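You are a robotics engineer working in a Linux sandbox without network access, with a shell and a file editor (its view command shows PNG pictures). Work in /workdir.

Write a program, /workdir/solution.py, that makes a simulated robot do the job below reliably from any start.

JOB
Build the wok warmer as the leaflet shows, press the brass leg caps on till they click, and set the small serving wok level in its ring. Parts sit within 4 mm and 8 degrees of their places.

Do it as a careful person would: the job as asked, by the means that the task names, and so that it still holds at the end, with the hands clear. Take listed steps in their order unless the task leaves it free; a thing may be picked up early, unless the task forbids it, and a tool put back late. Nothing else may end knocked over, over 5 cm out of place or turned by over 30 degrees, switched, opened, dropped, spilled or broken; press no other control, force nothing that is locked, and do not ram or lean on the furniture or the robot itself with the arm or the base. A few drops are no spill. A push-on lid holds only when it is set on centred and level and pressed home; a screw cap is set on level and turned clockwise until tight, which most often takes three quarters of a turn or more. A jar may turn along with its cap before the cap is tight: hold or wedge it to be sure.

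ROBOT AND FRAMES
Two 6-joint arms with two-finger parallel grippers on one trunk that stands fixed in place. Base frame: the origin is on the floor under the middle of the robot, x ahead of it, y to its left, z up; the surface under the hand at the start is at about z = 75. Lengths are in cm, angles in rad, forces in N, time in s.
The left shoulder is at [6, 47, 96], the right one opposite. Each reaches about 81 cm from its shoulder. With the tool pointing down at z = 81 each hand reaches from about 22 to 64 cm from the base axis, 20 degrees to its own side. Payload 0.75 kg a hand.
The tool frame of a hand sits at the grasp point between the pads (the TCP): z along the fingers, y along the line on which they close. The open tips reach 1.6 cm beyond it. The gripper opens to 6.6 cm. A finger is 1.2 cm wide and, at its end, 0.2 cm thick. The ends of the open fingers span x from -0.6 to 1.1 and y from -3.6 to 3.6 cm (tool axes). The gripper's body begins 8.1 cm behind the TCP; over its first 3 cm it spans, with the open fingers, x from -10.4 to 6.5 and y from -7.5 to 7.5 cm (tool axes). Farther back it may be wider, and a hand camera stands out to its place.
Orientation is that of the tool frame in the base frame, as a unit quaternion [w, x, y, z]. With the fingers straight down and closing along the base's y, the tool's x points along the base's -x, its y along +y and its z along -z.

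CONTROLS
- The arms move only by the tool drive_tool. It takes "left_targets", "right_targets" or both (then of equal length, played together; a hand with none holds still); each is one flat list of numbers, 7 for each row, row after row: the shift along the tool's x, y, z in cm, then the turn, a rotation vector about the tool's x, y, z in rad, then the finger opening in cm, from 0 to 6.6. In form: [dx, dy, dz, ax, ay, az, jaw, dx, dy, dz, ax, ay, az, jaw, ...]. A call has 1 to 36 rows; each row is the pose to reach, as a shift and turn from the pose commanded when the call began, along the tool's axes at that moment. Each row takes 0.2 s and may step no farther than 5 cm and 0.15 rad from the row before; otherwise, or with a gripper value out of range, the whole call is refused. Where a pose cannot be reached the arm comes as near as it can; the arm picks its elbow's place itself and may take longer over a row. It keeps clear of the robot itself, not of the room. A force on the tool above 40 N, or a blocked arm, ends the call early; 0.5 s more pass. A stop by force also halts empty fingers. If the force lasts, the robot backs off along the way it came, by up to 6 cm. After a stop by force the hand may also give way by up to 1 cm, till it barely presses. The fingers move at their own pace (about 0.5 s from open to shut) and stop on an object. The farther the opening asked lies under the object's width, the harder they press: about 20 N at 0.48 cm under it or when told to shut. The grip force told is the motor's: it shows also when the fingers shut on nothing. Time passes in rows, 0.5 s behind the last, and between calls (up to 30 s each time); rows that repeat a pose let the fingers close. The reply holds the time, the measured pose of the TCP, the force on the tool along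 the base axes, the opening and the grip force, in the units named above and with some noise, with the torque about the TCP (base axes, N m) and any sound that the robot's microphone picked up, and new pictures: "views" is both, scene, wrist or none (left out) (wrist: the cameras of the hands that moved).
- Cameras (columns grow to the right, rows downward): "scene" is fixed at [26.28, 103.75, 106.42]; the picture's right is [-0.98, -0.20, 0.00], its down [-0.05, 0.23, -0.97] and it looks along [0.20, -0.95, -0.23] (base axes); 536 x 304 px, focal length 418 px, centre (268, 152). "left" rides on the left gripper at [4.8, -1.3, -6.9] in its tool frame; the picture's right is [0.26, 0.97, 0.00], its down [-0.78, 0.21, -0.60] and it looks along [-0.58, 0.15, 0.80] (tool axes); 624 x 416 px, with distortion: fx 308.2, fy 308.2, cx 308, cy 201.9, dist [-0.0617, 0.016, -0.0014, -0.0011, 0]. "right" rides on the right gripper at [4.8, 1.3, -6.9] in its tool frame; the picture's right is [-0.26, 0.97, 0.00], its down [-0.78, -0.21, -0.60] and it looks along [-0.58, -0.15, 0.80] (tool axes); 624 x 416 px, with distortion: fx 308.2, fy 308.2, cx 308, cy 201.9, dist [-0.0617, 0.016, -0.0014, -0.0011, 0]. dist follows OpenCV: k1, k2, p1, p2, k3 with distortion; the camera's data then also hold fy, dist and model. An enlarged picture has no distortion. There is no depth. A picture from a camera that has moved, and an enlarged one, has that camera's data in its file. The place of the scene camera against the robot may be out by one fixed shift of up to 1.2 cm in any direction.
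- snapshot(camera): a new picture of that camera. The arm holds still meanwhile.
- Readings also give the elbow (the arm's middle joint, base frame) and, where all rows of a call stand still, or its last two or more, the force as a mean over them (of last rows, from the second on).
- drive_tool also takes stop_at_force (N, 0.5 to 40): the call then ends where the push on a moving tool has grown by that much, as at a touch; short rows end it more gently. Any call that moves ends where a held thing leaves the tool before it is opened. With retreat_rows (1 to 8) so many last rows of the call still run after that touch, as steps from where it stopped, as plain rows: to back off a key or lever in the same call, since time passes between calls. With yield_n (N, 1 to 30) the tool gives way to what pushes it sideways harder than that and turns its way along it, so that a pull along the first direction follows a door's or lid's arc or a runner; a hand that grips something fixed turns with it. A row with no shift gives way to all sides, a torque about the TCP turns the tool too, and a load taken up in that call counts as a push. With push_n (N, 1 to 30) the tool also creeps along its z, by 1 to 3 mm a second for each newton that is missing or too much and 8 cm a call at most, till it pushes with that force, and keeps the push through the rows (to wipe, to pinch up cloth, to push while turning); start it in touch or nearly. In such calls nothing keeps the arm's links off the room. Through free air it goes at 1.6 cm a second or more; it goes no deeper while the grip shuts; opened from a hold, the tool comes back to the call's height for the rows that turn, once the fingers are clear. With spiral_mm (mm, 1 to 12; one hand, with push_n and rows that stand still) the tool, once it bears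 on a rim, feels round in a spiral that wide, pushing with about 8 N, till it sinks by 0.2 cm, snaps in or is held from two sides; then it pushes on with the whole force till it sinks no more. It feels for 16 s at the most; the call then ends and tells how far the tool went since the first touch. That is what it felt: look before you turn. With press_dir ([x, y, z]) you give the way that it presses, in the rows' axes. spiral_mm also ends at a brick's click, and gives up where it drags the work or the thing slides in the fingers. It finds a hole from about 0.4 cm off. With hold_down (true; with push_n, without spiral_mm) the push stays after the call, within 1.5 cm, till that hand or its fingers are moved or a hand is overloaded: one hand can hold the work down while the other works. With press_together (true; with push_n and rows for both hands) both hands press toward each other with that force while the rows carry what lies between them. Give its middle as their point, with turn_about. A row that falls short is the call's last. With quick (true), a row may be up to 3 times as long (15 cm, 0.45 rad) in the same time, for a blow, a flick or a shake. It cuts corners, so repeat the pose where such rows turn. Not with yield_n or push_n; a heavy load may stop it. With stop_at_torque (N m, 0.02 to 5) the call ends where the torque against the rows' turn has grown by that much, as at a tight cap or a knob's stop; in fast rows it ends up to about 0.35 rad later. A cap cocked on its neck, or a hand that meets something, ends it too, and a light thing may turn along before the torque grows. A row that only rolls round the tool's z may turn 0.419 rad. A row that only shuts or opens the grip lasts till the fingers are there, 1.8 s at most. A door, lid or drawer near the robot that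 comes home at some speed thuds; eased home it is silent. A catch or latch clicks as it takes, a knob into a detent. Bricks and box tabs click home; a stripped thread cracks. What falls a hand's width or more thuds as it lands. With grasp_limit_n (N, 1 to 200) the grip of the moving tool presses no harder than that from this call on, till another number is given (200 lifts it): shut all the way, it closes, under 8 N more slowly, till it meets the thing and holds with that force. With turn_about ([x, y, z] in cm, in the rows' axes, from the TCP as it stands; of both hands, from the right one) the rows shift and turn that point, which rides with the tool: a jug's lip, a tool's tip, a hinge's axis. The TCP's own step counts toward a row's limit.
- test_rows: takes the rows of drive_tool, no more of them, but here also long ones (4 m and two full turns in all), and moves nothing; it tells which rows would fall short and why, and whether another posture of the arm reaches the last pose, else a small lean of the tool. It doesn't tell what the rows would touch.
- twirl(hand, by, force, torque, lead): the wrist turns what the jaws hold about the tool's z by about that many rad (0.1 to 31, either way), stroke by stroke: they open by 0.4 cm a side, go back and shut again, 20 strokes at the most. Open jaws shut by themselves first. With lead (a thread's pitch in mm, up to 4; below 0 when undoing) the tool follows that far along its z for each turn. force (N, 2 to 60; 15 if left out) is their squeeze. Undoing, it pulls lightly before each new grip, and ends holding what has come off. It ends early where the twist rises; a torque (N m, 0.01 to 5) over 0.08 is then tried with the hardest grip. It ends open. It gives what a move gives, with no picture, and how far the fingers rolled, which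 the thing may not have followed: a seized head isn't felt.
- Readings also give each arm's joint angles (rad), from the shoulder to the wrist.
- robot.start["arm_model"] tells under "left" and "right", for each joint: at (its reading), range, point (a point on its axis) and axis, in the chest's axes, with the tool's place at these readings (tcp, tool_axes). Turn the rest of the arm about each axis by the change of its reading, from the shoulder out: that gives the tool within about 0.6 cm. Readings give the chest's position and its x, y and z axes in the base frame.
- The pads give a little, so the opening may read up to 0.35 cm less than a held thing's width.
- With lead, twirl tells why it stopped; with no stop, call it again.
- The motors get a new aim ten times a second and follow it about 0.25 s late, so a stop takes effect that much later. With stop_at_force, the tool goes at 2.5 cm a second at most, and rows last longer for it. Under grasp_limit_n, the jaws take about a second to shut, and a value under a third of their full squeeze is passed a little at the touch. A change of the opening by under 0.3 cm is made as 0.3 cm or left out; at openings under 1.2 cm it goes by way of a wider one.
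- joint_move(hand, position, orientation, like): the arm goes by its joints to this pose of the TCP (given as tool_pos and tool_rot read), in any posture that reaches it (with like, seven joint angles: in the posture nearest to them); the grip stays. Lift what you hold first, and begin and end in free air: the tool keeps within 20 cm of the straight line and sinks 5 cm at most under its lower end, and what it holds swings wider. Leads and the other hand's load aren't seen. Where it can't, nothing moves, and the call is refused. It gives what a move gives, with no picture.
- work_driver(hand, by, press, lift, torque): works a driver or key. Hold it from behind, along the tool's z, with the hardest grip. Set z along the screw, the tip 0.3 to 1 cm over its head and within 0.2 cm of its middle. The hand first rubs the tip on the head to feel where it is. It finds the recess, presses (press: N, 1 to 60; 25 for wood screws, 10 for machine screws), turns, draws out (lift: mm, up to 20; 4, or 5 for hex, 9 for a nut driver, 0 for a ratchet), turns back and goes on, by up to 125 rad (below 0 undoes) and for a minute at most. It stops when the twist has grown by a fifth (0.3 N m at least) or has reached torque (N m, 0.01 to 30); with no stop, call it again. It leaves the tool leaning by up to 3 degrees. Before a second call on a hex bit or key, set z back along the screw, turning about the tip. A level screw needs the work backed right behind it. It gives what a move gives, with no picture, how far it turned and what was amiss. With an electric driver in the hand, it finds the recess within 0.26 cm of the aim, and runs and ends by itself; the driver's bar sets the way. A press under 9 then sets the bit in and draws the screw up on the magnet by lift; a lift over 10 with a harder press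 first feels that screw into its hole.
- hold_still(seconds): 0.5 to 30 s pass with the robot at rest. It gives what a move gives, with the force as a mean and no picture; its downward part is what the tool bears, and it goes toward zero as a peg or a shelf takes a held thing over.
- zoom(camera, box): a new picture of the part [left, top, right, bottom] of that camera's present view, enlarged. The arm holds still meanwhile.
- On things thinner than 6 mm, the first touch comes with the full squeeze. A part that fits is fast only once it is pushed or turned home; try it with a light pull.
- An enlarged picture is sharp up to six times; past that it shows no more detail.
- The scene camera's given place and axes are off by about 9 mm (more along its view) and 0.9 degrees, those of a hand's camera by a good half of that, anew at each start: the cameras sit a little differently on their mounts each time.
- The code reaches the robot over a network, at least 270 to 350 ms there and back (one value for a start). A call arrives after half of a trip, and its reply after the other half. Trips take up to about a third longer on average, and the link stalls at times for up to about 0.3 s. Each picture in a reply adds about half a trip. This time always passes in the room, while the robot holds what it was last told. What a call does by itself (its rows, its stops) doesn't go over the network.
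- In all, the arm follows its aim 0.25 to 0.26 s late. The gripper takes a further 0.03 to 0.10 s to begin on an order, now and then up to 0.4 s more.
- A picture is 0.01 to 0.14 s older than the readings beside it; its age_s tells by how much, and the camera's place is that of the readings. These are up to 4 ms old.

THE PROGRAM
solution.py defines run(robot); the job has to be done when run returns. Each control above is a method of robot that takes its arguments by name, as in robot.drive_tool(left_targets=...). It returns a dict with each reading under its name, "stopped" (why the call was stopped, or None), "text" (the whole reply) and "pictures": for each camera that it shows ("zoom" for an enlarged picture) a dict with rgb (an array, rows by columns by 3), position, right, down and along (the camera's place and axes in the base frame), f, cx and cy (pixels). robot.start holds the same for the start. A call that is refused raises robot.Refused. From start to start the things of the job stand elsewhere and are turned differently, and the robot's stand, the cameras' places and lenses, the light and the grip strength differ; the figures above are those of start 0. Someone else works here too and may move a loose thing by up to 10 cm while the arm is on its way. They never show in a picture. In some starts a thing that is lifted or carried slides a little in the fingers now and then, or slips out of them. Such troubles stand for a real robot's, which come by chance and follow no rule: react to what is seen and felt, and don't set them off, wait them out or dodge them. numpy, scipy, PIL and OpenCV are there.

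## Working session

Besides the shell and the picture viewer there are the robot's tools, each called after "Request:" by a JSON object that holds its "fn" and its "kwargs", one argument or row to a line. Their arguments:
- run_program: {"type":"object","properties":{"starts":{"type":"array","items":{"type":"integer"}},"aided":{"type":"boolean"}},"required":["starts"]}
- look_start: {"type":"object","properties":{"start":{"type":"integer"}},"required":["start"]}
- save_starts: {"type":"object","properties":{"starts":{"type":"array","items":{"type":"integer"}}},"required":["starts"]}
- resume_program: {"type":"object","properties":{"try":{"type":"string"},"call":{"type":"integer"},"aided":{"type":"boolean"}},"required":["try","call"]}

Start 0 reads:
t: 0.0
left_tool_pos: [32.2, 14.52, 100.26]
left_tool_rot: [-0.005, 0.001, 1.0, 0.007]
left_wrist_force: [0.3, -0.7, 0.5]
left_torque: [-0.01, 0.01, -0.01]
left_width: 6.61
left_grasp_force: 0.0
left_joint angles: [0.894, 0.218, 0.0, 1.478, 0.0, 1.463, 0.89]
left_elbow: [13.7, 37.41, 124.01]
right_tool_pos: [34.06, -8.97, 100.3]
right_tool_rot: [-0.005, -0.003, 1.0, -0.006]
right_wrist_force: [0.3, 1.2, -0.5]
right_torque: [0.01, 0.06, -0.01]
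right_width: 6.61
right_grasp_force: 0.0
right_joint angles: [0.935, 0.417, 0.0, 1.178, 0.002, 1.564, 0.93]
right_elbow: [16.49, -32.81, 121.0]
chest position: [-0.0, -0.01, 95.99]
chest axes: [[1.0, 0.0004, 0.0], [-0.0004, 1.0, 0.0], [0.0, 0.0, 1.0]]
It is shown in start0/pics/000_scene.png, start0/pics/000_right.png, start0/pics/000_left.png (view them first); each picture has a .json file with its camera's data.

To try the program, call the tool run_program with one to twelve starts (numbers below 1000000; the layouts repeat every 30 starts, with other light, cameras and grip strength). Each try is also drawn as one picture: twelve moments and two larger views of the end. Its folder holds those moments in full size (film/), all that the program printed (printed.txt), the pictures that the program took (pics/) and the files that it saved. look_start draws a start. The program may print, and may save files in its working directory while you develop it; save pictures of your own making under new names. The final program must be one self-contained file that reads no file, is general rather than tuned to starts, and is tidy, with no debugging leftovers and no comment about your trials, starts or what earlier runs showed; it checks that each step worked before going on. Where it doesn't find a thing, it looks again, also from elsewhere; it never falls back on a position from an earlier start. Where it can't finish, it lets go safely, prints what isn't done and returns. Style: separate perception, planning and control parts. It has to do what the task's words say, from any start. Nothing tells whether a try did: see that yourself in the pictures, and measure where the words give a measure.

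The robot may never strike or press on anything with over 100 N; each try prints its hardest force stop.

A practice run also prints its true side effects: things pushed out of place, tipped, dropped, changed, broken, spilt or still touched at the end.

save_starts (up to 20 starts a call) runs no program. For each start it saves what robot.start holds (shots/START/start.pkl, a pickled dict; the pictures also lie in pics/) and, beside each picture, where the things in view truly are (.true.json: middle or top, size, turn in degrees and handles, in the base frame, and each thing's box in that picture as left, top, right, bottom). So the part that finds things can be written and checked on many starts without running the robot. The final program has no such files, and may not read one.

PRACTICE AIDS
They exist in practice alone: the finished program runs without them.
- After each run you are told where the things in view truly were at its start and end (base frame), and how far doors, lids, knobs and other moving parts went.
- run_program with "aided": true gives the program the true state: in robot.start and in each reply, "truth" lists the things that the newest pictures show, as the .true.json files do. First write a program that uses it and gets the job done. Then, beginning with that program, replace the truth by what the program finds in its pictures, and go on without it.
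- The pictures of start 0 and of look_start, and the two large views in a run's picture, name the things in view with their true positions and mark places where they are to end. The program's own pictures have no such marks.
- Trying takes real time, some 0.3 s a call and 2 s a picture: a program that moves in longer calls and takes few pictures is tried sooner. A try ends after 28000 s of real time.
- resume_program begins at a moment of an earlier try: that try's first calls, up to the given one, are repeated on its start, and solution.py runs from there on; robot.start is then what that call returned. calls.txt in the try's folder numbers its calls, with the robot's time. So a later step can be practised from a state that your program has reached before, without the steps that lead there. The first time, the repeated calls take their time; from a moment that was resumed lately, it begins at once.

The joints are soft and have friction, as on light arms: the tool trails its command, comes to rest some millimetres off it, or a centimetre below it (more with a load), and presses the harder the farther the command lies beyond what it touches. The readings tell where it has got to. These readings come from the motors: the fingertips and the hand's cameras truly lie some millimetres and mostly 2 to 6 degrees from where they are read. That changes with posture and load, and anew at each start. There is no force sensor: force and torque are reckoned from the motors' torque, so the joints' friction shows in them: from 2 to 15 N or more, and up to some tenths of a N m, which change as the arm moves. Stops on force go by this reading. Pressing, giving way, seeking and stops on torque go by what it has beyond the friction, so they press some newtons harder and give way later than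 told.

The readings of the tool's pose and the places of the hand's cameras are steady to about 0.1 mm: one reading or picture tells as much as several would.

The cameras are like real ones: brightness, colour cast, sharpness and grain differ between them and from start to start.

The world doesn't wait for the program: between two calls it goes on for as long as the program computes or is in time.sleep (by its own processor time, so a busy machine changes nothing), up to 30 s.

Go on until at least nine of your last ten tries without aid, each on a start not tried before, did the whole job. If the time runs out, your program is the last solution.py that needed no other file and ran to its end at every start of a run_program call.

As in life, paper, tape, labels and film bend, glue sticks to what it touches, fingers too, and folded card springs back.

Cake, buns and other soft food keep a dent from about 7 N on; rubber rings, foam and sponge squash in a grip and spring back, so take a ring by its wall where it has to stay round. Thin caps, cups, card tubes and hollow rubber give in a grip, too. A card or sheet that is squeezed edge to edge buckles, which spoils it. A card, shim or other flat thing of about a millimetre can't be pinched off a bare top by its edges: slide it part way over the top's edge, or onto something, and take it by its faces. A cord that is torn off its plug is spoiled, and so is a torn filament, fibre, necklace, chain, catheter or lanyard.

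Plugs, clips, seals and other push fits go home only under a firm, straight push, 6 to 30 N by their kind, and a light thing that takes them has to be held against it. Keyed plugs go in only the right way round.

```bash
cd /workdir; ls -laR . | head -50; cat start0/pics/*.json; nproc; python3 -c "import sys,numpy,scipy,cv2;print(sys.version,numpy.__version__,scipy.__version__,cv2.__version__)"
```

```text
.:
total 16
drwxr-xr-x  4 agent agent 4096 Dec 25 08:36 .
drwxr-xr-x 22 root  root  4096 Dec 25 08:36 ..
drwxr-xr-x  2 agent agent 4096 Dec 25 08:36 pics
drwxr-xr-x  3 agent agent 4096 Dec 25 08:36 start0

./pics:
total 8
drwxr-xr-x 2 agent agent 4096 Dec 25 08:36 .
drwxr-xr-x 4 agent agent 4096 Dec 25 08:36 ..

./start0:
total 12
drwxr-xr-x 3 agent agent 4096 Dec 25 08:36 .
drwxr-xr-x 4 agent agent 4096 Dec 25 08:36 ..
drwxr-xr-x 2 agent agent 4096 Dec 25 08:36 pics

./start0/pics:
total 940
drwxr-xr-x 2 agent agent   4096 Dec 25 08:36 .
drwxr-xr-x 3 agent agent   4096 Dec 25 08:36 ..
-rw-r--r-- 1 agent agent    275 Jan  1  1970 000_left.json
-rw-r--r-- 1 agent agent 318301 Jan  1  1970 000_left.png
-rw-r--r-- 1 agent agent    277 Jan  1  1970 000_right.json
-rw-r--r-- 1 agent agent 349687 Jan  1  1970 000_right.png
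-rw-r--r-- 1 agent agent    198 Jan  1  1970 000_scene.json
-rw-r--r-- 1 agent agent 268000 Jan  1  1970 000_scene.png
{"position": [27.49, 13.22, 107.24], "right": [-0.2536, 0.9673, 0.0139], "down": [0.7811, 0.1962, 0.5928], "along": [0.5707, 0.1612, -0.8052], "f": 308.2, "cx": 308.0, "cy": 201.9, "fy": 308.2, "dist": [-0.0617, 0.016, -0.0014, -0.0011, 0], "model": "radial", "age_s": 0.043}{"position": [29.34, -7.73, 107.27], "right": [0.2519, 0.9676, -0.0161], "down": [0.7822, -0.1938, 0.5922], "along": [0.5699, -0.1616, -0.8057], "f": 308.2, "cx": 308.0, "cy": 201.9, "fy": 308.2, "dist": [-0.0617, 0.016, -0.0014, -0.0011, 0], "model": "radial", "age_s": 0.027}{"position": [26.28, 103.75, 106.42], "right": [-0.9792, -0.2029, 0.0], "down": [-0.0468, 0.2256, -0.9731], "along": [0.1974, -0.9529, -0.2304], "f": 417.6, "cx": 268.0, "cy": 152.0, "age_s": 0.037}2
3.13.15 (main, Aug  5 2026, 12:25:43) [GCC 15.3.0] 2.3.5 1.16.1 4.12.0
```

View /workdir/start0/pics/000_scene.png

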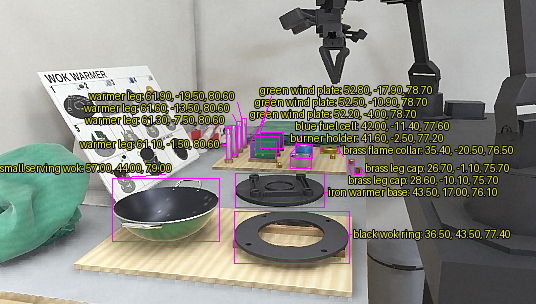

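View /workdir/start0/pics/000_left.png

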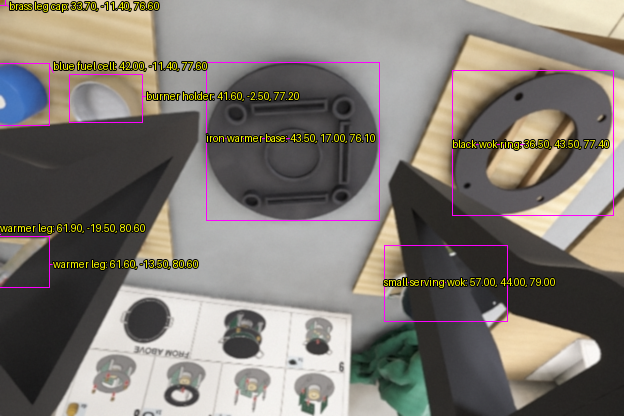

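View /workdir/start0/pics/000_right.png

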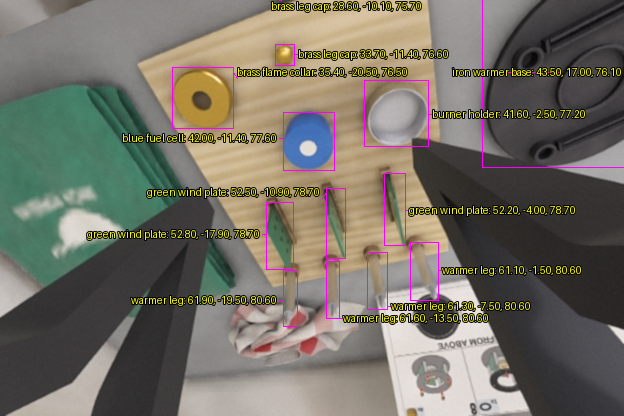

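Request:
{"fn": "save_starts", "kwargs": {
  "starts": [0,1,2,3,4,5,6,7,8,9,10,11,12,13,14,15,16,17,18,19]
}}

```text
shots/0: start.pkl, pics/000_scene.true.json, pics/000_right.true.json, pics/000_left.true.json
shots/1: start.pkl, pics/000_scene.true.json, pics/000_right.true.json, pics/000_left.true.json
shots/2: start.pkl, pics/000_scene.true.json, pics/000_right.true.json, pics/000_left.true.json
shots/3: start.pkl, pics/000_scene.true.json, pics/000_right.true.json, pics/000_left.true.json
shots/4: start.pkl, pics/000_scene.true.json, pics/000_right.true.json, pics/000_left.true.json
shots/5: start.pkl, pics/000_scene.true.json, pics/000_right.true.json, pics/000_left.true.json
shots/6: start.pkl, pics/000_scene.true.json, pics/000_right.true.json, pics/000_left.true.json
shots/7: start.pkl, pics/000_scene.true.json, pics/000_right.true.json, pics/000_left.true.json
shots/8: start.pkl, pics/000_scene.true.json, pics/000_right.true.json, pics/000_left.true.json
shots/9: start.pkl, pics/000_scene.true.json, pics/000_right.true.json, pics/000_left.true.json
shots/10: start.pkl, pics/000_scene.true.json, pics/000_right.true.json, pics/000_left.true.json
shots/11: start.pkl, pics/000_scene.true.json, pics/000_right.true.json, pics/000_left.true.json
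shots/12: start.pkl, pics/000_scene.true.json, pics/000_right.true.json, pics/000_left.true.json
shots/13: start.pkl, pics/000_scene.true.json, pics/000_right.true.json, pics/000_left.true.json
shots/14: start.pkl, pics/000_scene.true.json, pics/000_right.true.json, pics/000_left.true.json
shots/15: start.pkl, pics/000_scene.true.json, pics/000_right.true.json, pics/000_left.true.json
shots/16: start.pkl, pics/000_scene.true.json, pics/000_right.true.json, pics/000_left.true.json
shots/17: start.pkl, pics/000_scene.true.json, pics/000_right.true.json, pics/000_left.true.json
shots/18: start.pkl, pics/000_scene.true.json, pics/000_right.true.json, pics/000_left.true.json
shots/19: start.pkl, pics/000_scene.true.json, pics/000_right.true.json, pics/000_left.true.json
```

```bash
cd /workdir; ls -R shots | head -30; ls pics | head; cat shots/0/pics/*scene*.true.json 2>/dev/null || find . -name '*.true.json' | head
```

```text
shots:
0
1
10
11
12
13
14
15
16
17
18
19
2
3
4
5
6
7
8
9

shots/0:
pics
start.pkl

shots/0/pics:
000_left.json
000_left.png
000_left.true.json
{"time_s": 0.0, "things": [{"name": "iron warmer base", "centre": [43.5, 17.0, 76.1], "size": [19.6, 19.6, 2.2], "yaw": 16.0, "tilt": 0, "foot_top_z": [75.0, 77.2], "box": [235, 173, 324, 207]}, {"name": "burner holder", "centre": [41.6, -2.5, 77.2], "size": [5.7, 5.7, 2.6], "yaw": -87.0, "tilt": 0, "foot_top_z": [75.9, 78.5], "box": [290, 153, 311, 168]}, {"name": "blue fuel cell", "centre": [42.0, -11.4, 77.6], "size": [5.0, 5.0, 3.4], "yaw": -87.0, "tilt": 0, "foot_top_z": [75.9, 79.3], "box": [295, 144, 312, 158]}, {"name": "brass flame collar", "centre": [35.4, -20.5, 76.5], "size": [5.8, 5.8, 1.2], "yaw": 162.0, "tilt": 0, "foot_top_z": [75.9, 77.1], "box": [320, 145, 339, 153]}, {"name": "green wind plate",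 "centre": [52.2, -4.0, 78.7], "size": [7.0, 0.3, 5.6], "yaw": 3.0, "tilt": 0, "foot_top_z": [75.9, 81.5], "box": [250, 141, 276, 159]}, {"name": "green wind plate", "centre": [52.5, -10.9, 78.7], "size": [7.0, 0.3, 5.6], "yaw": 3.0, "tilt": 0, "foot_top_z": [75.9, 81.5], "box": [255, 136, 279, 153]}, {"name": "green wind plate", "centre": [52.8, -17.9, 78.7], "size": [7.0, 0.3, 5.6], "yaw": 3.0, "tilt": 0, "foot_top_z": [75.9, 81.5], "box": [260, 132, 283, 148]}, {"name": "warmer leg", "centre": [61.1, -1.5, 80.6], "size": [1.4, 1.4, 9.4], "yaw": -87.0, "tilt": 0, "foot_top_z": [75.9, 85.3], "box": [226, 128, 231, 159]}, {"name": "warmer leg", "centre": [61.3, -7.5, 80.6], "size": [1.4, 1.4, 9.4], "yaw": -87.0, "tilt": 0, "foot_top_z": [75.9, 85.3], "box": [231, 125, 237, 154]}, {"name": "warmer leg", "centre": [61.6, -13.5, 80.6], "size": [1.4, 1.4, 9.4], "yaw": -87.0, "tilt": 0, "foot_top_z": [75.9, 85.3], "box": [236, 121, 242, 149]}, {"name": "warmer leg", "centre": [61.9, -19.5, 80.6], "size": [1.4, 1.4, 9.4], "yaw": -87.0, "tilt": 0, "foot_top_z": [75.9, 85.3], "box": [241, 118, 246, 145]}, {"name": "black wok ring", "centre": [36.5, 43.5, 77.4], "size": [17.8, 17.8, 0.6], "yaw": -89.0, "tilt": 0, "foot_top_z": [77.1, 77.7], "box": [234, 211, 349, 263]}, {"name": "small serving wok", "centre": [57.0, 44.0, 79.0], "size": [22.6, 16.7, 6.3], "yaw": -89.0, "tilt": 0, "foot_top_z": [75.9, 82.1], "box": [112, 178, 219, 241]}, {"name": "brass leg cap", "centre": [33.7, -11.4, 76.6], "size": [1.6, 1.6, 1.4], "yaw": 150.0, "tilt": 0, "foot_top_z": [75.9, 77.2]}, {"name": "brass leg cap", "centre": [26.7, -1.1, 75.7], "size": [1.6, 1.6, 1.4], "yaw": 151.0, "tilt": 180, "foot_top_z": [75.0, 76.3], "box": [354, 167, 361, 174]}, {"name": "brass leg cap", "centre": [28.6, -10.1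, 75.7], "size": [1.6, 1.6, 1.4], "yaw": -47.0, "tilt": 0, "foot_top_z": [75.0, 76.3], "box": [348, 159, 354, 165]}]}
```

```bash
cd /workdir; cat > dump.py <<'E'
import json,pickle,sys,glob
for s in range(30):
    try: d=pickle.load(open(f'shots/{s}/start.pkl','rb'))
    except: continue
    seen={}
    for c in ['scene','left','right']:
        j=json.load(open(f'shots/{s}/pics/000_{c}.true.json'))
        for t in j['things']:
            seen[(t['name'],tuple(t['centre']))]=t
        ex={k:v for k,v in j.items() if k not in('things','time_s')}
        if ex: print(ex)
    print('== start',s, d['left_tool_pos'],d['right_tool_pos'])
    for k in sorted(seen):
        t=seen[k]
        print('  ',t['name'],t['centre'],t['size'],t['yaw'],t['tilt'],t['foot_top_z'],{k:v for k,v in t.items() if k not in('name','centre','size','yaw','tilt','foot_top_z','box')} or '')
E
python3 dump.py | head -120; python3 -c "
import pickle
d=pickle.load(open('shots/0/start.pkl','rb'))
for k,v in d.items():
    if k!='pictures': print(k,v)
print({k:list(v) for k,v in d['pictures'].items()})
"
```

```text
== start 0 [32.2, 14.52, 100.26] [34.06, -8.97, 100.3]
   black wok ring [36.5, 43.5, 77.4] [17.8, 17.8, 0.6] -89.0 0 [77.1, 77.7] 
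   blue fuel cell [42.0, -11.4, 77.6] [5.0, 5.0, 3.4] -87.0 0 [75.9, 79.3] 
   brass flame collar [35.4, -20.5, 76.5] [5.8, 5.8, 1.2] 162.0 0 [75.9, 77.1] 
   brass leg cap [26.7, -1.1, 75.7] [1.6, 1.6, 1.4] 151.0 180 [75.0, 76.3] 
   brass leg cap [28.6, -10.1, 75.7] [1.6, 1.6, 1.4] -47.0 0 [75.0, 76.3] 
   brass leg cap [33.7, -11.4, 76.6] [1.6, 1.6, 1.4] 150.0 0 [75.9, 77.2] 
   burner holder [41.6, -2.5, 77.2] [5.7, 5.7, 2.6] -87.0 0 [75.9, 78.5] 
   green wind plate [52.2, -4.0, 78.7] [7.0, 0.3, 5.6] 3.0 0 [75.9, 81.5] 
   green wind plate [52.5, -10.9, 78.7] [7.0, 0.3, 5.6] 3.0 0 [75.9, 81.5] 
   green wind plate [52.8, -17.9, 78.7] [7.0, 0.3, 5.6] 3.0 0 [75.9, 81.5] 
   iron warmer base [43.5, 17.0, 76.1] [19.6, 19.6, 2.2] 16.0 0 [75.0, 77.2] 
   small serving wok [57.0, 44.0, 79.0] [22.6, 16.7, 6.3] -89.0 0 [75.9, 82.1] 
   warmer leg [61.1, -1.5, 80.6] [1.4, 1.4, 9.4] -87.0 0 [75.9, 85.3] 
   warmer leg [61.3, -7.5, 80.6] [1.4, 1.4, 9.4] -87.0 0 [75.9, 85.3] 
   warmer leg [61.6, -13.5, 80.6] [1.4, 1.4, 9.4] -87.0 0 [75.9, 85.3] 
   warmer leg [61.9, -19.5, 80.6] [1.4, 1.4, 9.4] -87.0 0 [75.9, 85.3] 
== start 1 [34.35, 8.01, 102.27] [40.89, -30.64, 104.6]
   black wok ring [38.7, 33.0, 77.4] [17.8, 17.8, 0.6] -89.0 0 [77.1, 77.7] 
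   blue fuel cell [38.2, -14.3, 77.6] [5.0, 5.0, 3.4] 79.0 0 [75.9, 79.3] 
   brass flame collar [32.0, -31.5, 76.5] [5.8, 5.8, 1.2] 130.0 0 [75.9, 77.1] 
   brass leg cap [49.9, -24.2, 76.6] [1.6, 1.6, 1.4] 167.0 0 [75.9, 77.2] 
   brass leg cap [50.6, -32.6, 76.6] [1.6, 1.6, 1.4] -50.0 0 [75.9, 77.2] 
   burner holder [46.0, -8.9, 77.2] [5.7, 5.7, 2.6] -73.0 0 [75.9, 78.5] 
   green wind plate [51.3, -14.3, 78.7] [7.0, 0.3, 5.6] 3.0 0 [75.9, 81.5] 
   green wind plate [51.6, -21.3, 78.7] [7.0, 0.3, 5.6] 3.0 0 [75.9, 81.5] 
   green wind plate [51.9, -28.3, 78.7] [7.0, 0.3, 5.6] 3.0 0 [75.9, 81.5] 
   iron warmer base [47.2, 6.4, 76.1] [19.6, 19.6, 2.2] -88.0 0 [75.0, 77.2] 
   small serving wok [59.2, 33.4, 79.0] [22.6, 16.7, 6.3] -89.0 0 [75.9, 82.1] 
   warmer leg [60.2, -11.9, 80.6] [1.4, 1.4, 9.4] -87.0 0 [75.9, 85.3] 
   warmer leg [60.5, -17.9, 80.6] [1.4, 1.4, 9.4] -87.0 0 [75.9, 85.3] 
   warmer leg [60.8, -23.9, 80.6] [1.4, 1.4, 9.4] -87.0 0 [75.9, 85.3] 
   warmer leg [61.0, -29.9, 80.6] [1.4, 1.4, 9.4] -87.0 0 [75.9, 85.3] 
   warmer parts board [46.6, -21.5, 76.0] [27.0, 35.0, 2.1] -87.0 0 [75.0, 77.1] 
== start 2 [32.24, 14.44, 105.63] [32.4, -13.79, 100.8]
   black wok ring [39.5, 37.9, 77.4] [17.8, 17.8, 0.6] -92.0 0 [77.1, 77.7] 
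   blue fuel cell [38.6, -11.7, 77.6] [5.0, 5.0, 3.4] -166.0 0 [75.9, 79.3] 
   brass flame collar [29.1, -26.1, 76.5] [5.8, 5.8, 1.2] -89.0 18 [75.0, 77.9] 
   brass leg cap [40.3, -18.3, 76.6] [1.6, 1.6, 1.4] -55.0 0 [75.9, 77.2] 
   brass leg cap [46.6, -32.2, 75.7] [1.6, 1.6, 1.4] -115.0 180 [75.0, 76.3] 
   brass leg cap [54.3, -19.5, 76.6] [1.6, 1.6, 1.4] -81.0 0 [75.9, 77.2] 
   burner holder [31.2, -13.6, 77.2] [5.7, 5.7, 2.6] 174.0 0 [75.9, 78.5] 
   green wind plate [51.8, -23.5, 78.7] [7.0, 0.3, 5.6] 0.0 0 [75.9, 81.5] 
   green wind plate [51.8, -16.5, 78.7] [7.0, 0.3, 5.6] 0.0 0 [75.9, 81.5] 
   green wind plate [51.8, -9.5, 78.7] [7.0, 0.3, 5.6] 0.0 0 [75.9, 81.5] 
   iron warmer base [46.7, 11.8, 76.1] [19.6, 19.6, 2.2] -175.0 0 [75.0, 77.2] 
   small serving wok [60.0, 37.3, 79.0] [22.6, 16.7, 6.3] -92.0 0 [75.9, 82.1] 
   warmer leg [60.8, -25.5, 80.6] [1.4, 1.4, 9.4] -90.0 0 [75.9, 85.3] 
   warmer leg [60.8, -19.5, 80.6] [1.4, 1.4, 9.4] -90.0 0 [75.9, 85.3] 
   warmer leg [60.8, -13.5, 80.6] [1.4, 1.4, 9.4] -90.0 0 [75.9, 85.3] 
   warmer leg [60.8, -7.5, 80.6] [1.4, 1.4, 9.4] -90.0 0 [75.9, 85.3] 
== start 3 [33.33, 11.45, 100.3] [44.17, -33.21, 98.23]
   black wok ring [36.8, 33.5, 77.4] [17.8, 17.8, 0.6] -87.0 0 [77.1, 77.7] 
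   blue fuel cell [43.7, -20.9, 77.6] [5.0, 5.0, 3.4] -89.0 0 [75.9, 79.3] 
   brass flame collar [43.0, -31.3, 76.5] [5.8, 5.8, 1.2] -31.0 0 [75.9, 77.1] 
   brass leg cap [53.7, -30.5, 76.6] [1.6, 1.6, 1.4] 4.0 0 [75.9, 77.2] 
   burner holder [38.1, -8.9, 77.2] [5.7, 5.7, 2.6] -173.0 0 [75.9, 78.5] 
   folded work t-shirt [48.2, -52.9, 77.9] [28.6, 37.2, 2.0] -89.0 0 [77.0, 78.9] 
   folded work t-shirt [48.7, -52.3, 76.0] [28.6, 37.2, 2.0] -91.0 0 [75.0, 77.0] 
   green wind plate [54.1, -13.7, 78.7] [7.0, 0.3, 5.6] 1.0 0 [75.9, 81.5] 
   green wind plate [54.2, -20.7, 78.7] [7.0, 0.3, 5.6] 1.0 0 [75.9, 81.5] 
   green wind plate [54.4, -27.7, 78.7] [7.0, 0.3, 5.6] 1.0 0 [75.9, 81.5] 
   iron warmer base [47.1, 6.2, 76.1] [19.6, 19.6, 2.2] -92.0 0 [75.0, 77.2] 
   small serving wok [57.3, 34.4, 79.0] [22.6, 16.7, 6.3] -87.0 0 [75.9, 82.1] 
   warmer leg [63.1, -17.5, 80.6] [1.4, 1.4, 9.4] -89.0 0 [75.9, 85.3] 
   warmer leg [63.3, -23.5, 80.6] [1.4, 1.4, 9.4] -89.0 0 [75.9, 85.3] 
   warmer leg [63.4, -29.5, 80.6] [1.4, 1.4, 9.4] -89.0 0 [75.9, 85.3] 
   warmer parts board [49.2, -20.8, 76.0] [27.0, 35.0, 2.1] -89.0 0 [75.0, 77.1] 
== start 4 [33.39, 11.37, 104.86] [37.19, -18.8, 100.53]
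   black wok ring [37.6, 33.8, 77.4] [17.8, 17.8, 0.6] -88.0 0 [77.1, 77.7] 
   blue fuel cell [43.8, -20.6, 77.6] [5.0, 5.0, 3.4] 1.0 0 [75.9, 79.3] 
   brass flame collar [40.5, -29.4, 76.5] [5.8, 5.8, 1.2] 89.0 0 [75.9, 77.1] 
   brass leg cap [34.0, -18.5, 76.6] [1.6, 1.6, 1.4] 127.0 0 [75.9, 77.2] 
   brass leg cap [37.2, -7.8, 76.6] [1.6, 1.6, 1.4] -173.0 0 [75.9, 77.2] 
   brass leg cap [50.0, -14.7, 76.6] [1.6, 1.6, 1.4] 65.0 0 [75.9, 77.2] 
   burner holder [43.0, -13.0, 77.2] [5.7, 5.7, 2.6] -88.0 0 [75.9, 78.5] 
   green wind plate [55.8, -27.6, 78.7] [7.0, 0.3, 5.6] 0.0 0 [75.9, 81.5] 
   green wind plate [55.8, -20.6, 78.7] [7.0, 0.3, 5.6] 0.0 0 [75.9, 81.5] 
   green wind plate [55.8, -13.6, 78.7] [7.0, 0.3, 5.6] 0.0 0 [75.9, 81.5] 
   iron warmer base [46.9, 7.3, 76.1] [19.6, 19.6, 2.2] -98.0 0 [75.0, 77.2] 
   small serving wok [58.1, 34.5, 79.0] [22.6, 16.7, 6.3] -88.0 0 [75.9, 82.1] 
   warmer leg [64.8, -29.7, 80.6] [1.4, 1.4, 9.4] -90.0 0 [75.9, 85.3] 
   warmer leg [64.8, -23.7, 80.6] [1.4, 1.4, 9.4] -90.0 0 [75.9, 85.3] 
   warmer leg [64.8, -17.7, 80.6] [1.4, 1.4, 9.4] -90.0 0 [75.9, 85.3] 
   warmer leg [64.8, -11.7, 80.6] [1.4, 1.4, 9.4] -90.0 0 [75.9, 85.3] 
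== start 5 [35.18, 1.05, 95.97] [37.52, -39.95, 107.0]
   black wok ring [38.3, 24.0, 77.4] [17.8, 17.8, 0.6] -90.0 0 [77.1, 77.7] 
   blue fuel cell [44.9, -29.7, 77.6] [5.0, 5.0, 3.4] -101.0 0 [75.9, 79.3] 
   brass flame collar [46.9, -37.7, 76.5] [5.8, 5.8, 1.2] -100.0 0 [75.9, 77.1] 
   brass leg cap [34.1, -31.4, 76.6] [1.6, 1.6, 1.4] 28.0 0 [75.9, 77.2] 
   brass leg cap [53.5, -33.2, 76.6] [1.6, 1.6, 1.4] 118.0 0 [75.9, 77.2] 
   brass leg cap [60.9, -40.8, 76.6] [1.6, 1.6, 1.4] 86.0 0 [75.9, 77.2] 
   burner holder [35.0, -20.9, 77.2] [5.7, 5.7, 2.6] 84.0 0 [75.9, 78.5] 
   green wind plate [55.7, -37.7, 78.7] [7.0, 0.3, 5.6] -1.0 0 [75.9, 81.5] 
   green wind plate [55.8, -30.7, 78.7] [7.0, 0.3, 5.6] -1.0 0 [75.9, 81.5] 
   green wind plate [55.9, -23.7, 78.7] [7.0, 0.3, 5.6] -1.0 0 [75.9, 81.5] 
   iron warmer base [54.2, -1.6, 76.1] [19.6, 19.6, 2.2] -84.0 0 [75.0, 77.2] 
   small serving wok [58.8, 24.0, 79.0] [22.6, 16.7, 6.3] -90.0 0 [75.9, 82.1] 
   warmer leg [64.7, -39.8, 80.6] [1.4, 1.4, 9.4] -91.0 0 [75.9, 85.3] 
   warmer leg [64.8, -33.8, 80.6] [1.4, 1.4, 9.4] -91.0 0 [75.9, 85.3] 
   warmer leg [64.8, -27.8, 80.6] [1.4, 1.4, 9.4] -91.0 0 [75.9, 85.3] 
   warmer leg [64.9, -21.8, 80.6] [1.4, 1.4, 9.4] -91.0 0 [75.9, 85.3] 
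== start 6 [34.61, 6.58, 101.13] [36.15, -25.67, 108.26]
   black wok ring [36.7, 34.1, 77.4] [17.8, 17.8, 0.6] -91.0 0 [77.1, 77.7] 
   blue fuel cell [41.9, -30.5, 77.6] [5.0, 5.0, 3.4] 14.0 0 [75.9, 79.3] 
   brass flame collar [29.1, -28.9, 76.5] [5.8, 5.8, 1.2] 141.0 18 [74.6, 78.3] 
   brass leg cap [35.7, -9.0, 76.6] [1.6, 1.6, 1.4] 3.0 0 [75.9, 77.2] 
   brass leg cap [57.8, -11.4, 76.6] [1.6, 1.6, 1.4] 175.0 0 [75.9, 77.2] 
   burner holder [41.3, -12.5, 77.2] [5.7, 5.7, 2.6] -90.0 0 [75.9, 78.5] 
   green wind plate [51.8, -28.5, 78.7] [7.0, 0.3, 5.6] 0.0 0 [75.9, 81.5] 
   green wind plate [51.8, -21.5, 78.7] [7.0, 0.3, 5.6] 0.0 0 [75.9, 81.5] 
   green wind plate [51.8, -14.5, 78.7] [7.0, 0.3, 5.6] 0.0 0 [75.9, 81.5] 
   iron warmer base [41.4, 6.9, 76.1] [19.6, 19.6, 2.2] -20.0 0 [75.0, 77.2] 
   small serving wok [57.2, 33.8, 79.0] [22.6, 16.7, 6.3] -91.0 0 [75.9, 82.1] 
   warmer leg [60.8, -30.5, 80.6] [1.4, 1.4, 9.4] -90.0 0 [75.9, 85.3] 
   warmer leg [60.8, -24.5, 80.6] [1.4, 1.4, 9.4] -90.0 0 [75.9, 85.3] 
   warmer leg [60.8, -18.5, 80.6] [1.4, 1.4, 9.4] -90.0 0 [75.9, 85.3] 
   warmer leg [60.8, -12.5, 80.6] [1.4, 1.4, 9.4] -90.0 0 [75.9, 85.3] 
   warmer parts board [46.8, -21.5, 76.0] [27.0, 35.0, 2.1] -90.0 0 [75.0, 77.1] 
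== start 7 [34.11, 8.79, 103.19] [36.27, -27.11, 102.19]
stopped None
text t: 0.0
left_tool_pos: [32.2, 14.52, 100.26]
left_tool_rot: [-0.005, 0.001, 1.0, 0.007]
left_wrist_force: [0.3, -0.7, 0.5]
left_torque: [-0.01, 0.01, -0.01]
left_width: 6.61
left_grasp_force: 0.0
left_joint angles: [0.894, 0.218, 0.0, 1.478, 0.0, 1.463, 0.89]
left_elbow: [13.7, 37.41, 124.01]
right_tool_pos: [34.06, -8.97, 100.3]
right_tool_rot: [-0.005, -0.003, 1.0, -0.006]
right_wrist_force: [0.3, 1.2, -0.5]
right_torque: [0.01, 0.06, -0.01]
right_width: 6.61
right_grasp_force: 0.0
right_joint angles: [0.935, 0.417, 0.0, 1.178, 0.002, 1.564, 0.93]
right_elbow: [16.49, -32.81, 121.0]
chest position: [-0.0, -0.01, 95.99]
chest axes: [[1.0, 0.0004, 0.0], [-0.0004, 1.0, 0.0], [0.0, 0.0, 1.0]]
t 0.0
left_tool_pos [32.2, 14.52, 100.26]
left_tool_rot [-0.005, 0.001, 1.0, 0.007]
left_wrist_force [0.3, -0.7, 0.5]
left_torque [-0.01, 0.01, -0.01]
left_width 6.61
left_grasp_force 0.0
left_joint angles [0.894, 0.218, 0.0, 1.478, 0.0, 1.463, 0.89]
left_elbow [13.7, 37.41, 124.01]
right_tool_pos [34.06, -8.97, 100.3]
right_tool_rot [-0.005, -0.003, 1.0, -0.006]
right_wrist_force [0.3, 1.2, -0.5]
right_torque [0.01, 0.06, -0.01]
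right_width 6.61
right_grasp_force 0.0
right_joint angles [0.935, 0.417, 0.0, 1.178, 0.002, 1.564, 0.93]
right_elbow [16.49, -32.81, 121.0]
chest position [-0.0, -0.01, 95.99]
chest axes [[1.0, 0.0004, 0.0], [-0.0004, 1.0, 0.0], [0.0, 0.0, 1.0]]
arm_model {'left': {'at': [0.89274, 0.21852, 0.0, 1.47812, 0.0, 1.46189, 0.88977], 'range': [[-3.05433, 3.05433], [-1.81514, 1.22173], [0.0, 0.0], [0.03491, 3.10669], [-3.05433, 3.05433], [-1.8326, 2.19911], [-3.05433, 3.05433]], 'point': [[6.0, 47.0, -4.8], [6.0, 47.0, 0.0], [6.0, 47.0, 0.0], [13.72, 37.41, 28.0], [26.17, 21.96, 25.49], [32.39, 14.23, 24.23], [32.28, 14.37, 13.76]], 'axis': [[0.0, 0.0, -1.0], [0.7788, 0.6273, 0.0], [0.0, 0.0, 0.0], [0.7788, 0.6273, 0.0], [-0.6223, 0.7726, 0.1255], [0.7788, 0.6273, 0.0001], [0.0105, -0.0132, 0.9999]], 'slides': [False, False, False, False, False, False, False], 'tcp': [32.19, 14.49, 4.26], 'tool_axes': [[-1.0, 0.0022, 0.0098], [0.0023, 0.9999, 0.0132], [-0.0097, 0.0132, -0.9999]]}, 'right': {'at': [0.9348, 0.41713, 0.0, 1.17845, 0.00175, 1.56329, 0.92939], 'range': [[-3.05433, 3.05433], [-1.81514, 1.22173], [0.0, 0.0], [0.03491, 3.10669], [-3.05433, 3.05433], [-1.8326, 2.19911], [-3.05433, 3.05433]], 'point': [[6.0, -47.0, -4.81], [6.0, -47.0, 0.0], [6.0, -47.0, 0.0], [16.46, -32.84, 25.01], [28.33, -16.76, 24.52], [34.27, -8.72, 24.27], [34.15, -8.85, 13.79]], 'axis': [[0.0, 0.0, 1.0], [-0.8044, 0.594, 0.0], [0.0, 0.0, 0.0], [-0.8044, 0.594, 0.0], [0.5939, 0.8042, -0.0249], [-0.8044, 0.5941, 0.0017], [-0.0117, -0.013, -0.9998]], 'slides': [False, False, False, False, False, False, False], 'tcp': [34.04, -8.98, 4.3], 'tool_axes': [[-0.9999, -0.0044, 0.011], [-0.0045, 0.9999, -0.013], [-0.0109, -0.013, -0.9999]]}}
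{'scene': ['position', 'right', 'down', 'along', 'f', 'cx', 'cy', 'age_s', 'rgb'], 'right': ['position', 'right', 'down', 'along', 'f', 'cx', 'cy', 'fy', 'dist', 'model', 'age_s', 'rgb'], 'left': ['position', 'right', 'down', 'along', 'f', 'cx', 'cy', 'fy', 'dist', 'model', 'age_s', 'rgb']}Traceback (most recent call last):
  File "/workdir/dump.py", line 15, in <module>
    print('  ',t['name'],t['centre'],t['size'],t['yaw'],t['tilt'],t['foot_top_z'],{k:v for k,v in t.items() if k not in('name','centre','size','yaw','tilt','foot_top_z','box')} or '')
    ~~~~~^^^^^^^^^^^^^^^^^^^^^^^^^^^^^^^^^^^^^^^^^^^^^^^^^^^^^^^^^^^^^^^^^^^^^^^^^^^^^^^^^^^^^^^^^^^^^^^^^^^^^^^^^^^^^^^^^^^^^^^^^^^^^^^^^^^^^^^^^^^^^^^^^^^^^^^^^^^^^^^^^^^^^^^^^^^^^^
BrokenPipeError: [Errno 32] Broken pipe
```

```bash
cd /workdir; cat > montage.py <<'E'
import sys,cv2,numpy as np
out=sys.argv[1]; cols=int(sys.argv[2]); sc=float(sys.argv[3]); fs=sys.argv[4:]
ims=[cv2.imread(f) for f in fs]
h=max(i.shape[0] for i in ims); w=max(i.shape[1] for i in ims)
rows=(len(ims)+cols-1)//cols
M=np.zeros((rows*h,cols*w,3),np.uint8)
for k,i in enumerate(ims):
    r,c=divmod(k,cols); M[r*h:r*h+i.shape[0],c*w:c*w+i.shape[1]]=i
    cv2.putText(M,fs[k][-28:],(c*w+4,r*h+14),0,0.45,(0,255,255),1)
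M=cv2.resize(M,None,fx=sc,fy=sc,interpolation=cv2.INTER_AREA if sc<1 else cv2.INTER_CUBIC)
cv2.imwrite(out,M)
E
python3 montage.py m.png 3 1 $(for s in 0 1 2 3 4 5 6 7 8 9 10 11; do echo shots/$s/pics/000_scene.png; done)
```

```text
(no output)
```

View /workdir/m.png

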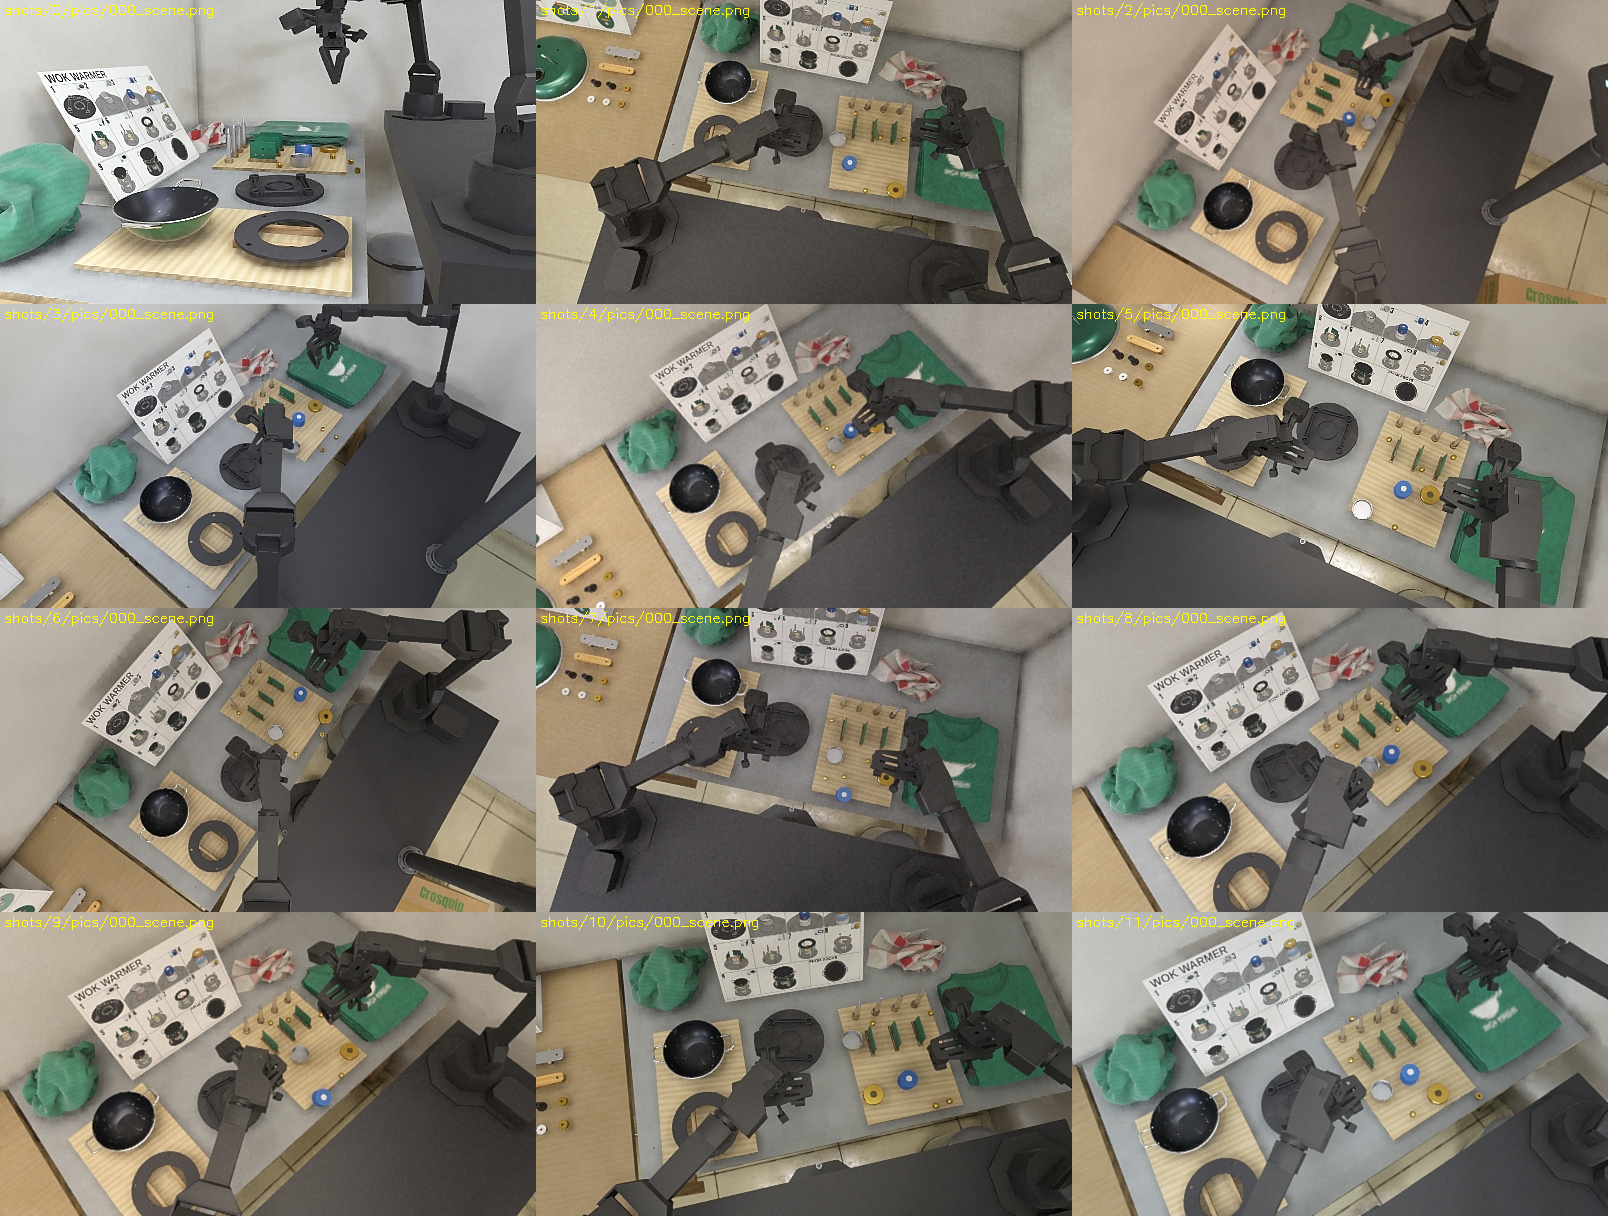

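```bash
cd /workdir; cat > solution.py <<'E'
import numpy as np, cv2
def run(robot):
    print([m for m in dir(robot) if not m.startswith('_')])
    import inspect
    r=robot.zoom(camera='scene',box=[140,0,300,130]); print(r['text']); print(r.keys()); print({k:(v if k!='rgb' else v.shape) for k,v in r['pictures']['zoom'].items()})
    r=robot.zoom(camera='scene',box=[60,30,240,160])
    r=robot.zoom(camera='scene',box=[70,50,160,110])
    r=robot.zoom(camera='scene',box=[130,30,220,90])
    r=robot.zoom(camera='scene',box=[80,90,170,150])
    r=robot.zoom(camera='scene',box=[140,70,230,130])
    r=robot.zoom(camera='left',box=[60,216,360,416]);print({k:(v if k!='rgb' else v.shape) for k,v in r['pictures']['zoom'].items()})
    print(robot.start.get('truth'))
E
```

```text
(no output)
```

Request:
{"fn": "run_program", "kwargs": {
  "starts": [11],
  "aided": true
}}

```text
start 11: the program ran to its end; ended at 4 s after 7 calls; force stops 0; side effects: none; picture: runs/002_start11/film.png
truly, at the start (base frame, cm): iron warmer base middle [51.1, 2.4, 76.1], turned 172.0 degrees; burner holder middle [41.3, -17.5, 77.2], turned -90.0 degrees; blue fuel cell middle [41.3, -26.5, 77.6], turned -90.0 degrees; brass flame collar middle [33.1, -29.9, 76.5], turned 47.0 degrees; green wind plate middle [51.8, -19.5, 78.7], turned 0.0 degrees; green wind plate middle [51.8, -26.5, 78.7], turned 0.0 degrees; green wind plate middle [51.8, -33.5, 78.7], turned 0.0 degrees; warmer leg middle [60.8, -17.5, 80.6], turned -90.0 degrees; warmer leg middle [60.8, -23.5, 80.6], turned -90.0 degrees; warmer leg middle [60.8, -29.5, 80.6], turned -90.0 degrees; warmer leg middle [60.8, -35.5, 80.6], turned -90.0 degrees; black wok ring middle [39.6, 29.3,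 77.4], turned -91.0 degrees; small serving wok middle [60.1, 28.8, 79.0], turned -91.0 degrees; brass leg cap middle [32.1, -21.0, 76.6], turned 129.0 degrees; brass leg cap middle [65.5, -23.7, 75.7], turned -43.0 degrees; brass leg cap middle [26.9, -38.8, 75.7], turned 65.0 degrees
truly, at the end (base frame, cm): iron warmer base middle [51.1, 2.4, 76.1], turned 172.0 degrees; burner holder middle [41.3, -17.5, 77.2], turned -90.0 degrees; blue fuel cell middle [41.3, -26.5, 77.6], turned -90.0 degrees; brass flame collar middle [33.1, -29.9, 76.5], turned 47.0 degrees; green wind plate middle [51.8, -19.5, 78.7], turned 0.0 degrees; green wind plate middle [51.8, -26.5, 78.7], turned 0.0 degrees; green wind plate middle [51.8, -33.5, 78.7], turned 0.0 degrees; warmer leg middle [60.8, -17.5, 80.6], turned -90.0 degrees; warmer leg middle [60.8, -23.5, 80.6], turned -90.0 degrees; warmer leg middle [60.8, -29.5, 80.6], turned -90.0 degrees; warmer leg middle [60.8, -35.5, 80.6], turned -90.0 degrees; black wok ring middle [39.6, 29.3, 77.4], turned -91.0 degrees; small serving wok middle [60.1, 28.8, 79.0], turned -91.0 degrees; brass leg cap middle [32.1, -21.0, 76.6], turned 129.0 degrees; brass leg cap middle [65.5, -23.7, 75.7], turned -43.0 degrees; brass leg cap middle [26.9, -38.8, 75.7], turned 65.0 degrees
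cx': 380.2, 'cy': 355.4, 'age_s': 0.095, 'rgb': (304, 536, 3)}
{'position': array([ 30.39,  -0.15, 105.81]), 'right': array([-0.2523,  0.9675,  0.0179]), 'down': array([0.7815, 0.1928, 0.5933]), 'along': array([ 0.5706,  0.1637, -0.8047]), 'f': 600.4, 'cx': 514.0, 'cy': -27.6, 'age_s': 0.038, 'rgb': (414, 624, 3)}
[{'name': 'iron warmer base', 'centre': [51.1, 2.4, 76.1], 'size': [19.6, 19.6, 2.2], 'yaw': 172.0, 'tilt': 0, 'foot_top_z': [75.0, 77.2]}, {'name': 'burner holder', 'centre': [41.3, -17.5, 77.2], 'size': [5.7, 5.7, 2.6], 'yaw': -90.0, 'tilt': 0, 'foot_top_z': [75.9, 78.5]}, {'name': 'blue fuel cell', 'centre': [41.3, -26.5, 77.6], 'size': [5.0, 5.0, 3.4], 'yaw': -90.0, 'tilt': 0, 'foot_top_z': [75.9, 79.3]}, {'name': 'brass flame collar', 'centre': [33.1, -29.9, 76.5], 'size': [5.8, 5.8, 1.2], 'yaw': 47.0, 'tilt': 0, 'foot_top_z': [75.9, 77.1]}, {'name': 'green wind plate', 'centre': [51.8, -19.5, 78.7], 'size': [7.0, 0.3, 5.6], 'yaw': 0.0, 'tilt': 0, 'foot_top_z': [75.9, 81.5]}, {'name': 'green wind plate', 'centre': [51.8, -26.5, 78.7], 'size': [7.0, 0.3, 5.6], 'yaw': 0.0, 'tilt': 0, 'foot_top_z': [75.9, 81.5]}, {'name': 'green wind plate', 'centre': [51.8, -33.5, 78.7], 'size': [7.0, 0.3, 5.6], 'yaw': 0.0, 'tilt': 0, 'foot_top_z': [75.9, 81.5]}, {'name': 'warmer leg', 'centre': [60.8, -17.5, 80.6], 'size': [1.4, 1.4, 9.4], 'yaw': -90.0, 'tilt': 0, 'foot_top_z': [75.9, 85.3]}, {'name': 'warmer leg', 'centre': [60.8, -23.5, 80.6], 'size': [1.4, 1.4, 9.4], 'yaw': -90.0, 'tilt': 0, 'foot_top_z': [75.9, 85.3]}, {'name': 'warmer leg', 'centre': [60.8, -29.5, 80.6], 'size': [1.4, 1.4, 9.4], 'yaw': -90.0, 'tilt': 0, 'foot_top_z': [75.9, 85.3]}, {'name': 'warmer leg', 'centre': [60.8, -35.5, 80.6], 'size': [1.4, 1.4, 9.4], 'yaw': -90.0, 'tilt': 0, 'foot_top_z': [75.9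, 85.3]}, {'name': 'black wok ring', 'centre': [39.6, 29.3, 77.4], 'size': [17.8, 17.8, 0.6], 'yaw': -91.0, 'tilt': 0, 'foot_top_z': [77.1, 77.7]}, {'name': 'small serving wok', 'centre': [60.1, 28.8, 79.0], 'size': [22.6, 16.7, 6.3], 'yaw': -91.0, 'tilt': 0, 'foot_top_z': [75.9, 82.1]}, {'name': 'brass leg cap', 'centre': [32.1, -21.0, 76.6], 'size': [1.6, 1.6, 1.4], 'yaw': 129.0, 'tilt': 0, 'foot_top_z': [75.9, 77.2]}, {'name': 'brass leg cap', 'centre': [65.5, -23.7, 75.7], 'size': [1.6, 1.6, 1.4], 'yaw': -43.0, 'tilt': 0, 'foot_top_z': [75.0, 76.3]}, {'name': 'brass leg cap', 'centre': [26.9, -38.8, 75.7], 'size': [1.6, 1.6, 1.4], 'yaw': 65.0, 'tilt': 180, 'foot_top_z': [75.0, 76.3]}]
```

Request:
{"fn": "save_starts", "kwargs": {
  "starts": [20,21,22,23,24,25,26,27,28,29]
}}

```text
shots/20: start.pkl, pics/000_scene.true.json, pics/000_right.true.json, pics/000_left.true.json
shots/21: start.pkl, pics/000_scene.true.json, pics/000_right.true.json, pics/000_left.true.json
shots/22: start.pkl, pics/000_scene.true.json, pics/000_right.true.json, pics/000_left.true.json
shots/23: start.pkl, pics/000_scene.true.json, pics/000_right.true.json, pics/000_left.true.json
shots/24: start.pkl, pics/000_scene.true.json, pics/000_right.true.json, pics/000_left.true.json
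shots/25: start.pkl, pics/000_scene.true.json, pics/000_right.true.json, pics/000_left.true.json
shots/26: start.pkl, pics/000_scene.true.json, pics/000_right.true.json, pics/000_left.true.json
shots/27: start.pkl, pics/000_scene.true.json, pics/000_right.true.json, pics/000_left.true.json
shots/28: start.pkl, pics/000_scene.true.json, pics/000_right.true.json, pics/000_left.true.json
shots/29: start.pkl, pics/000_scene.true.json, pics/000_right.true.json, pics/000_left.true.json
```

```bash
cd /workdir; ls -R runs/002_start11; cat runs/002_start11/printed.txt | head -40 | cut -c1-400; python3 montage.py m.png 2 1.4 runs/002_start11/pics/*zoom*.png
```

```text
runs/002_start11:
calls.txt
film
film.png
pics
printed.txt
solution.py

runs/002_start11/film:
00_0s.png
01_0s.png
02_0s.png
03_0s.png
04_0s.png
05_0s.png
06_4s.png
07_4s.png
08_4s.png
09_4s.png
10_4s.png
11_4s.png

runs/002_start11/pics:
000_left.json
000_left.png
000_right.json
000_right.png
000_scene.json
000_scene.png
001_zoom.json
001_zoom.png
002_zoom.json
002_zoom.png
003_zoom.json
003_zoom.png
004_zoom.json
004_zoom.png
005_zoom.json
005_zoom.png
006_zoom.json
006_zoom.png
007_zoom.json
007_zoom.png
['Refused', 'start']
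2.34 times; it has an f, cx and cy of its own
dict_keys(['stopped', 'text', '2.34 times; it has an f, cx and cy of its own', 'truth', 'pictures'])
{'position': array([ 12.95,  12.44, 175.85]), 'right': array([-0.5267, -0.85  ,  0.    ]), 'down': array([-0.7679,  0.4758, -0.429 ]), 'along': array([ 0.3646, -0.2259, -0.9033]), 'f': 931.8, 'cx': 380.2, 'cy': 355.4, 'age_s': 0.095, 'rgb': (304, 536, 3)}
{'position': array([ 30.39,  -0.15, 105.81]), 'right': array([-0.2523,  0.9675,  0.0179]), 'down': array([0.7815, 0.1928, 0.5933]), 'along': array([ 0.5706,  0.1637, -0.8047]), 'f': 600.4, 'cx': 514.0, 'cy': -27.6, 'age_s': 0.038, 'rgb': (414, 624, 3)}
[{'name': 'iron warmer base', 'centre': [51.1, 2.4, 76.1], 'size': [19.6, 19.6, 2.2], 'yaw': 172.0, 'tilt': 0, 'foot_top_z': [75.0, 77.2]}, {'name': 'burner holder', 'centre': [41.3, -17.5, 77.2], 'size': [5.7, 5.7, 2.6], 'yaw': -90.0, 'tilt': 0, 'foot_top_z': [75.9, 78.5]}, {'name': 'blue fuel cell', 'centre': [41.3, -26.5, 77.6], 'size': [5.0, 5.0, 3.4], 'yaw': -90.0, 'tilt': 0, 'foot_top_z': [7
```

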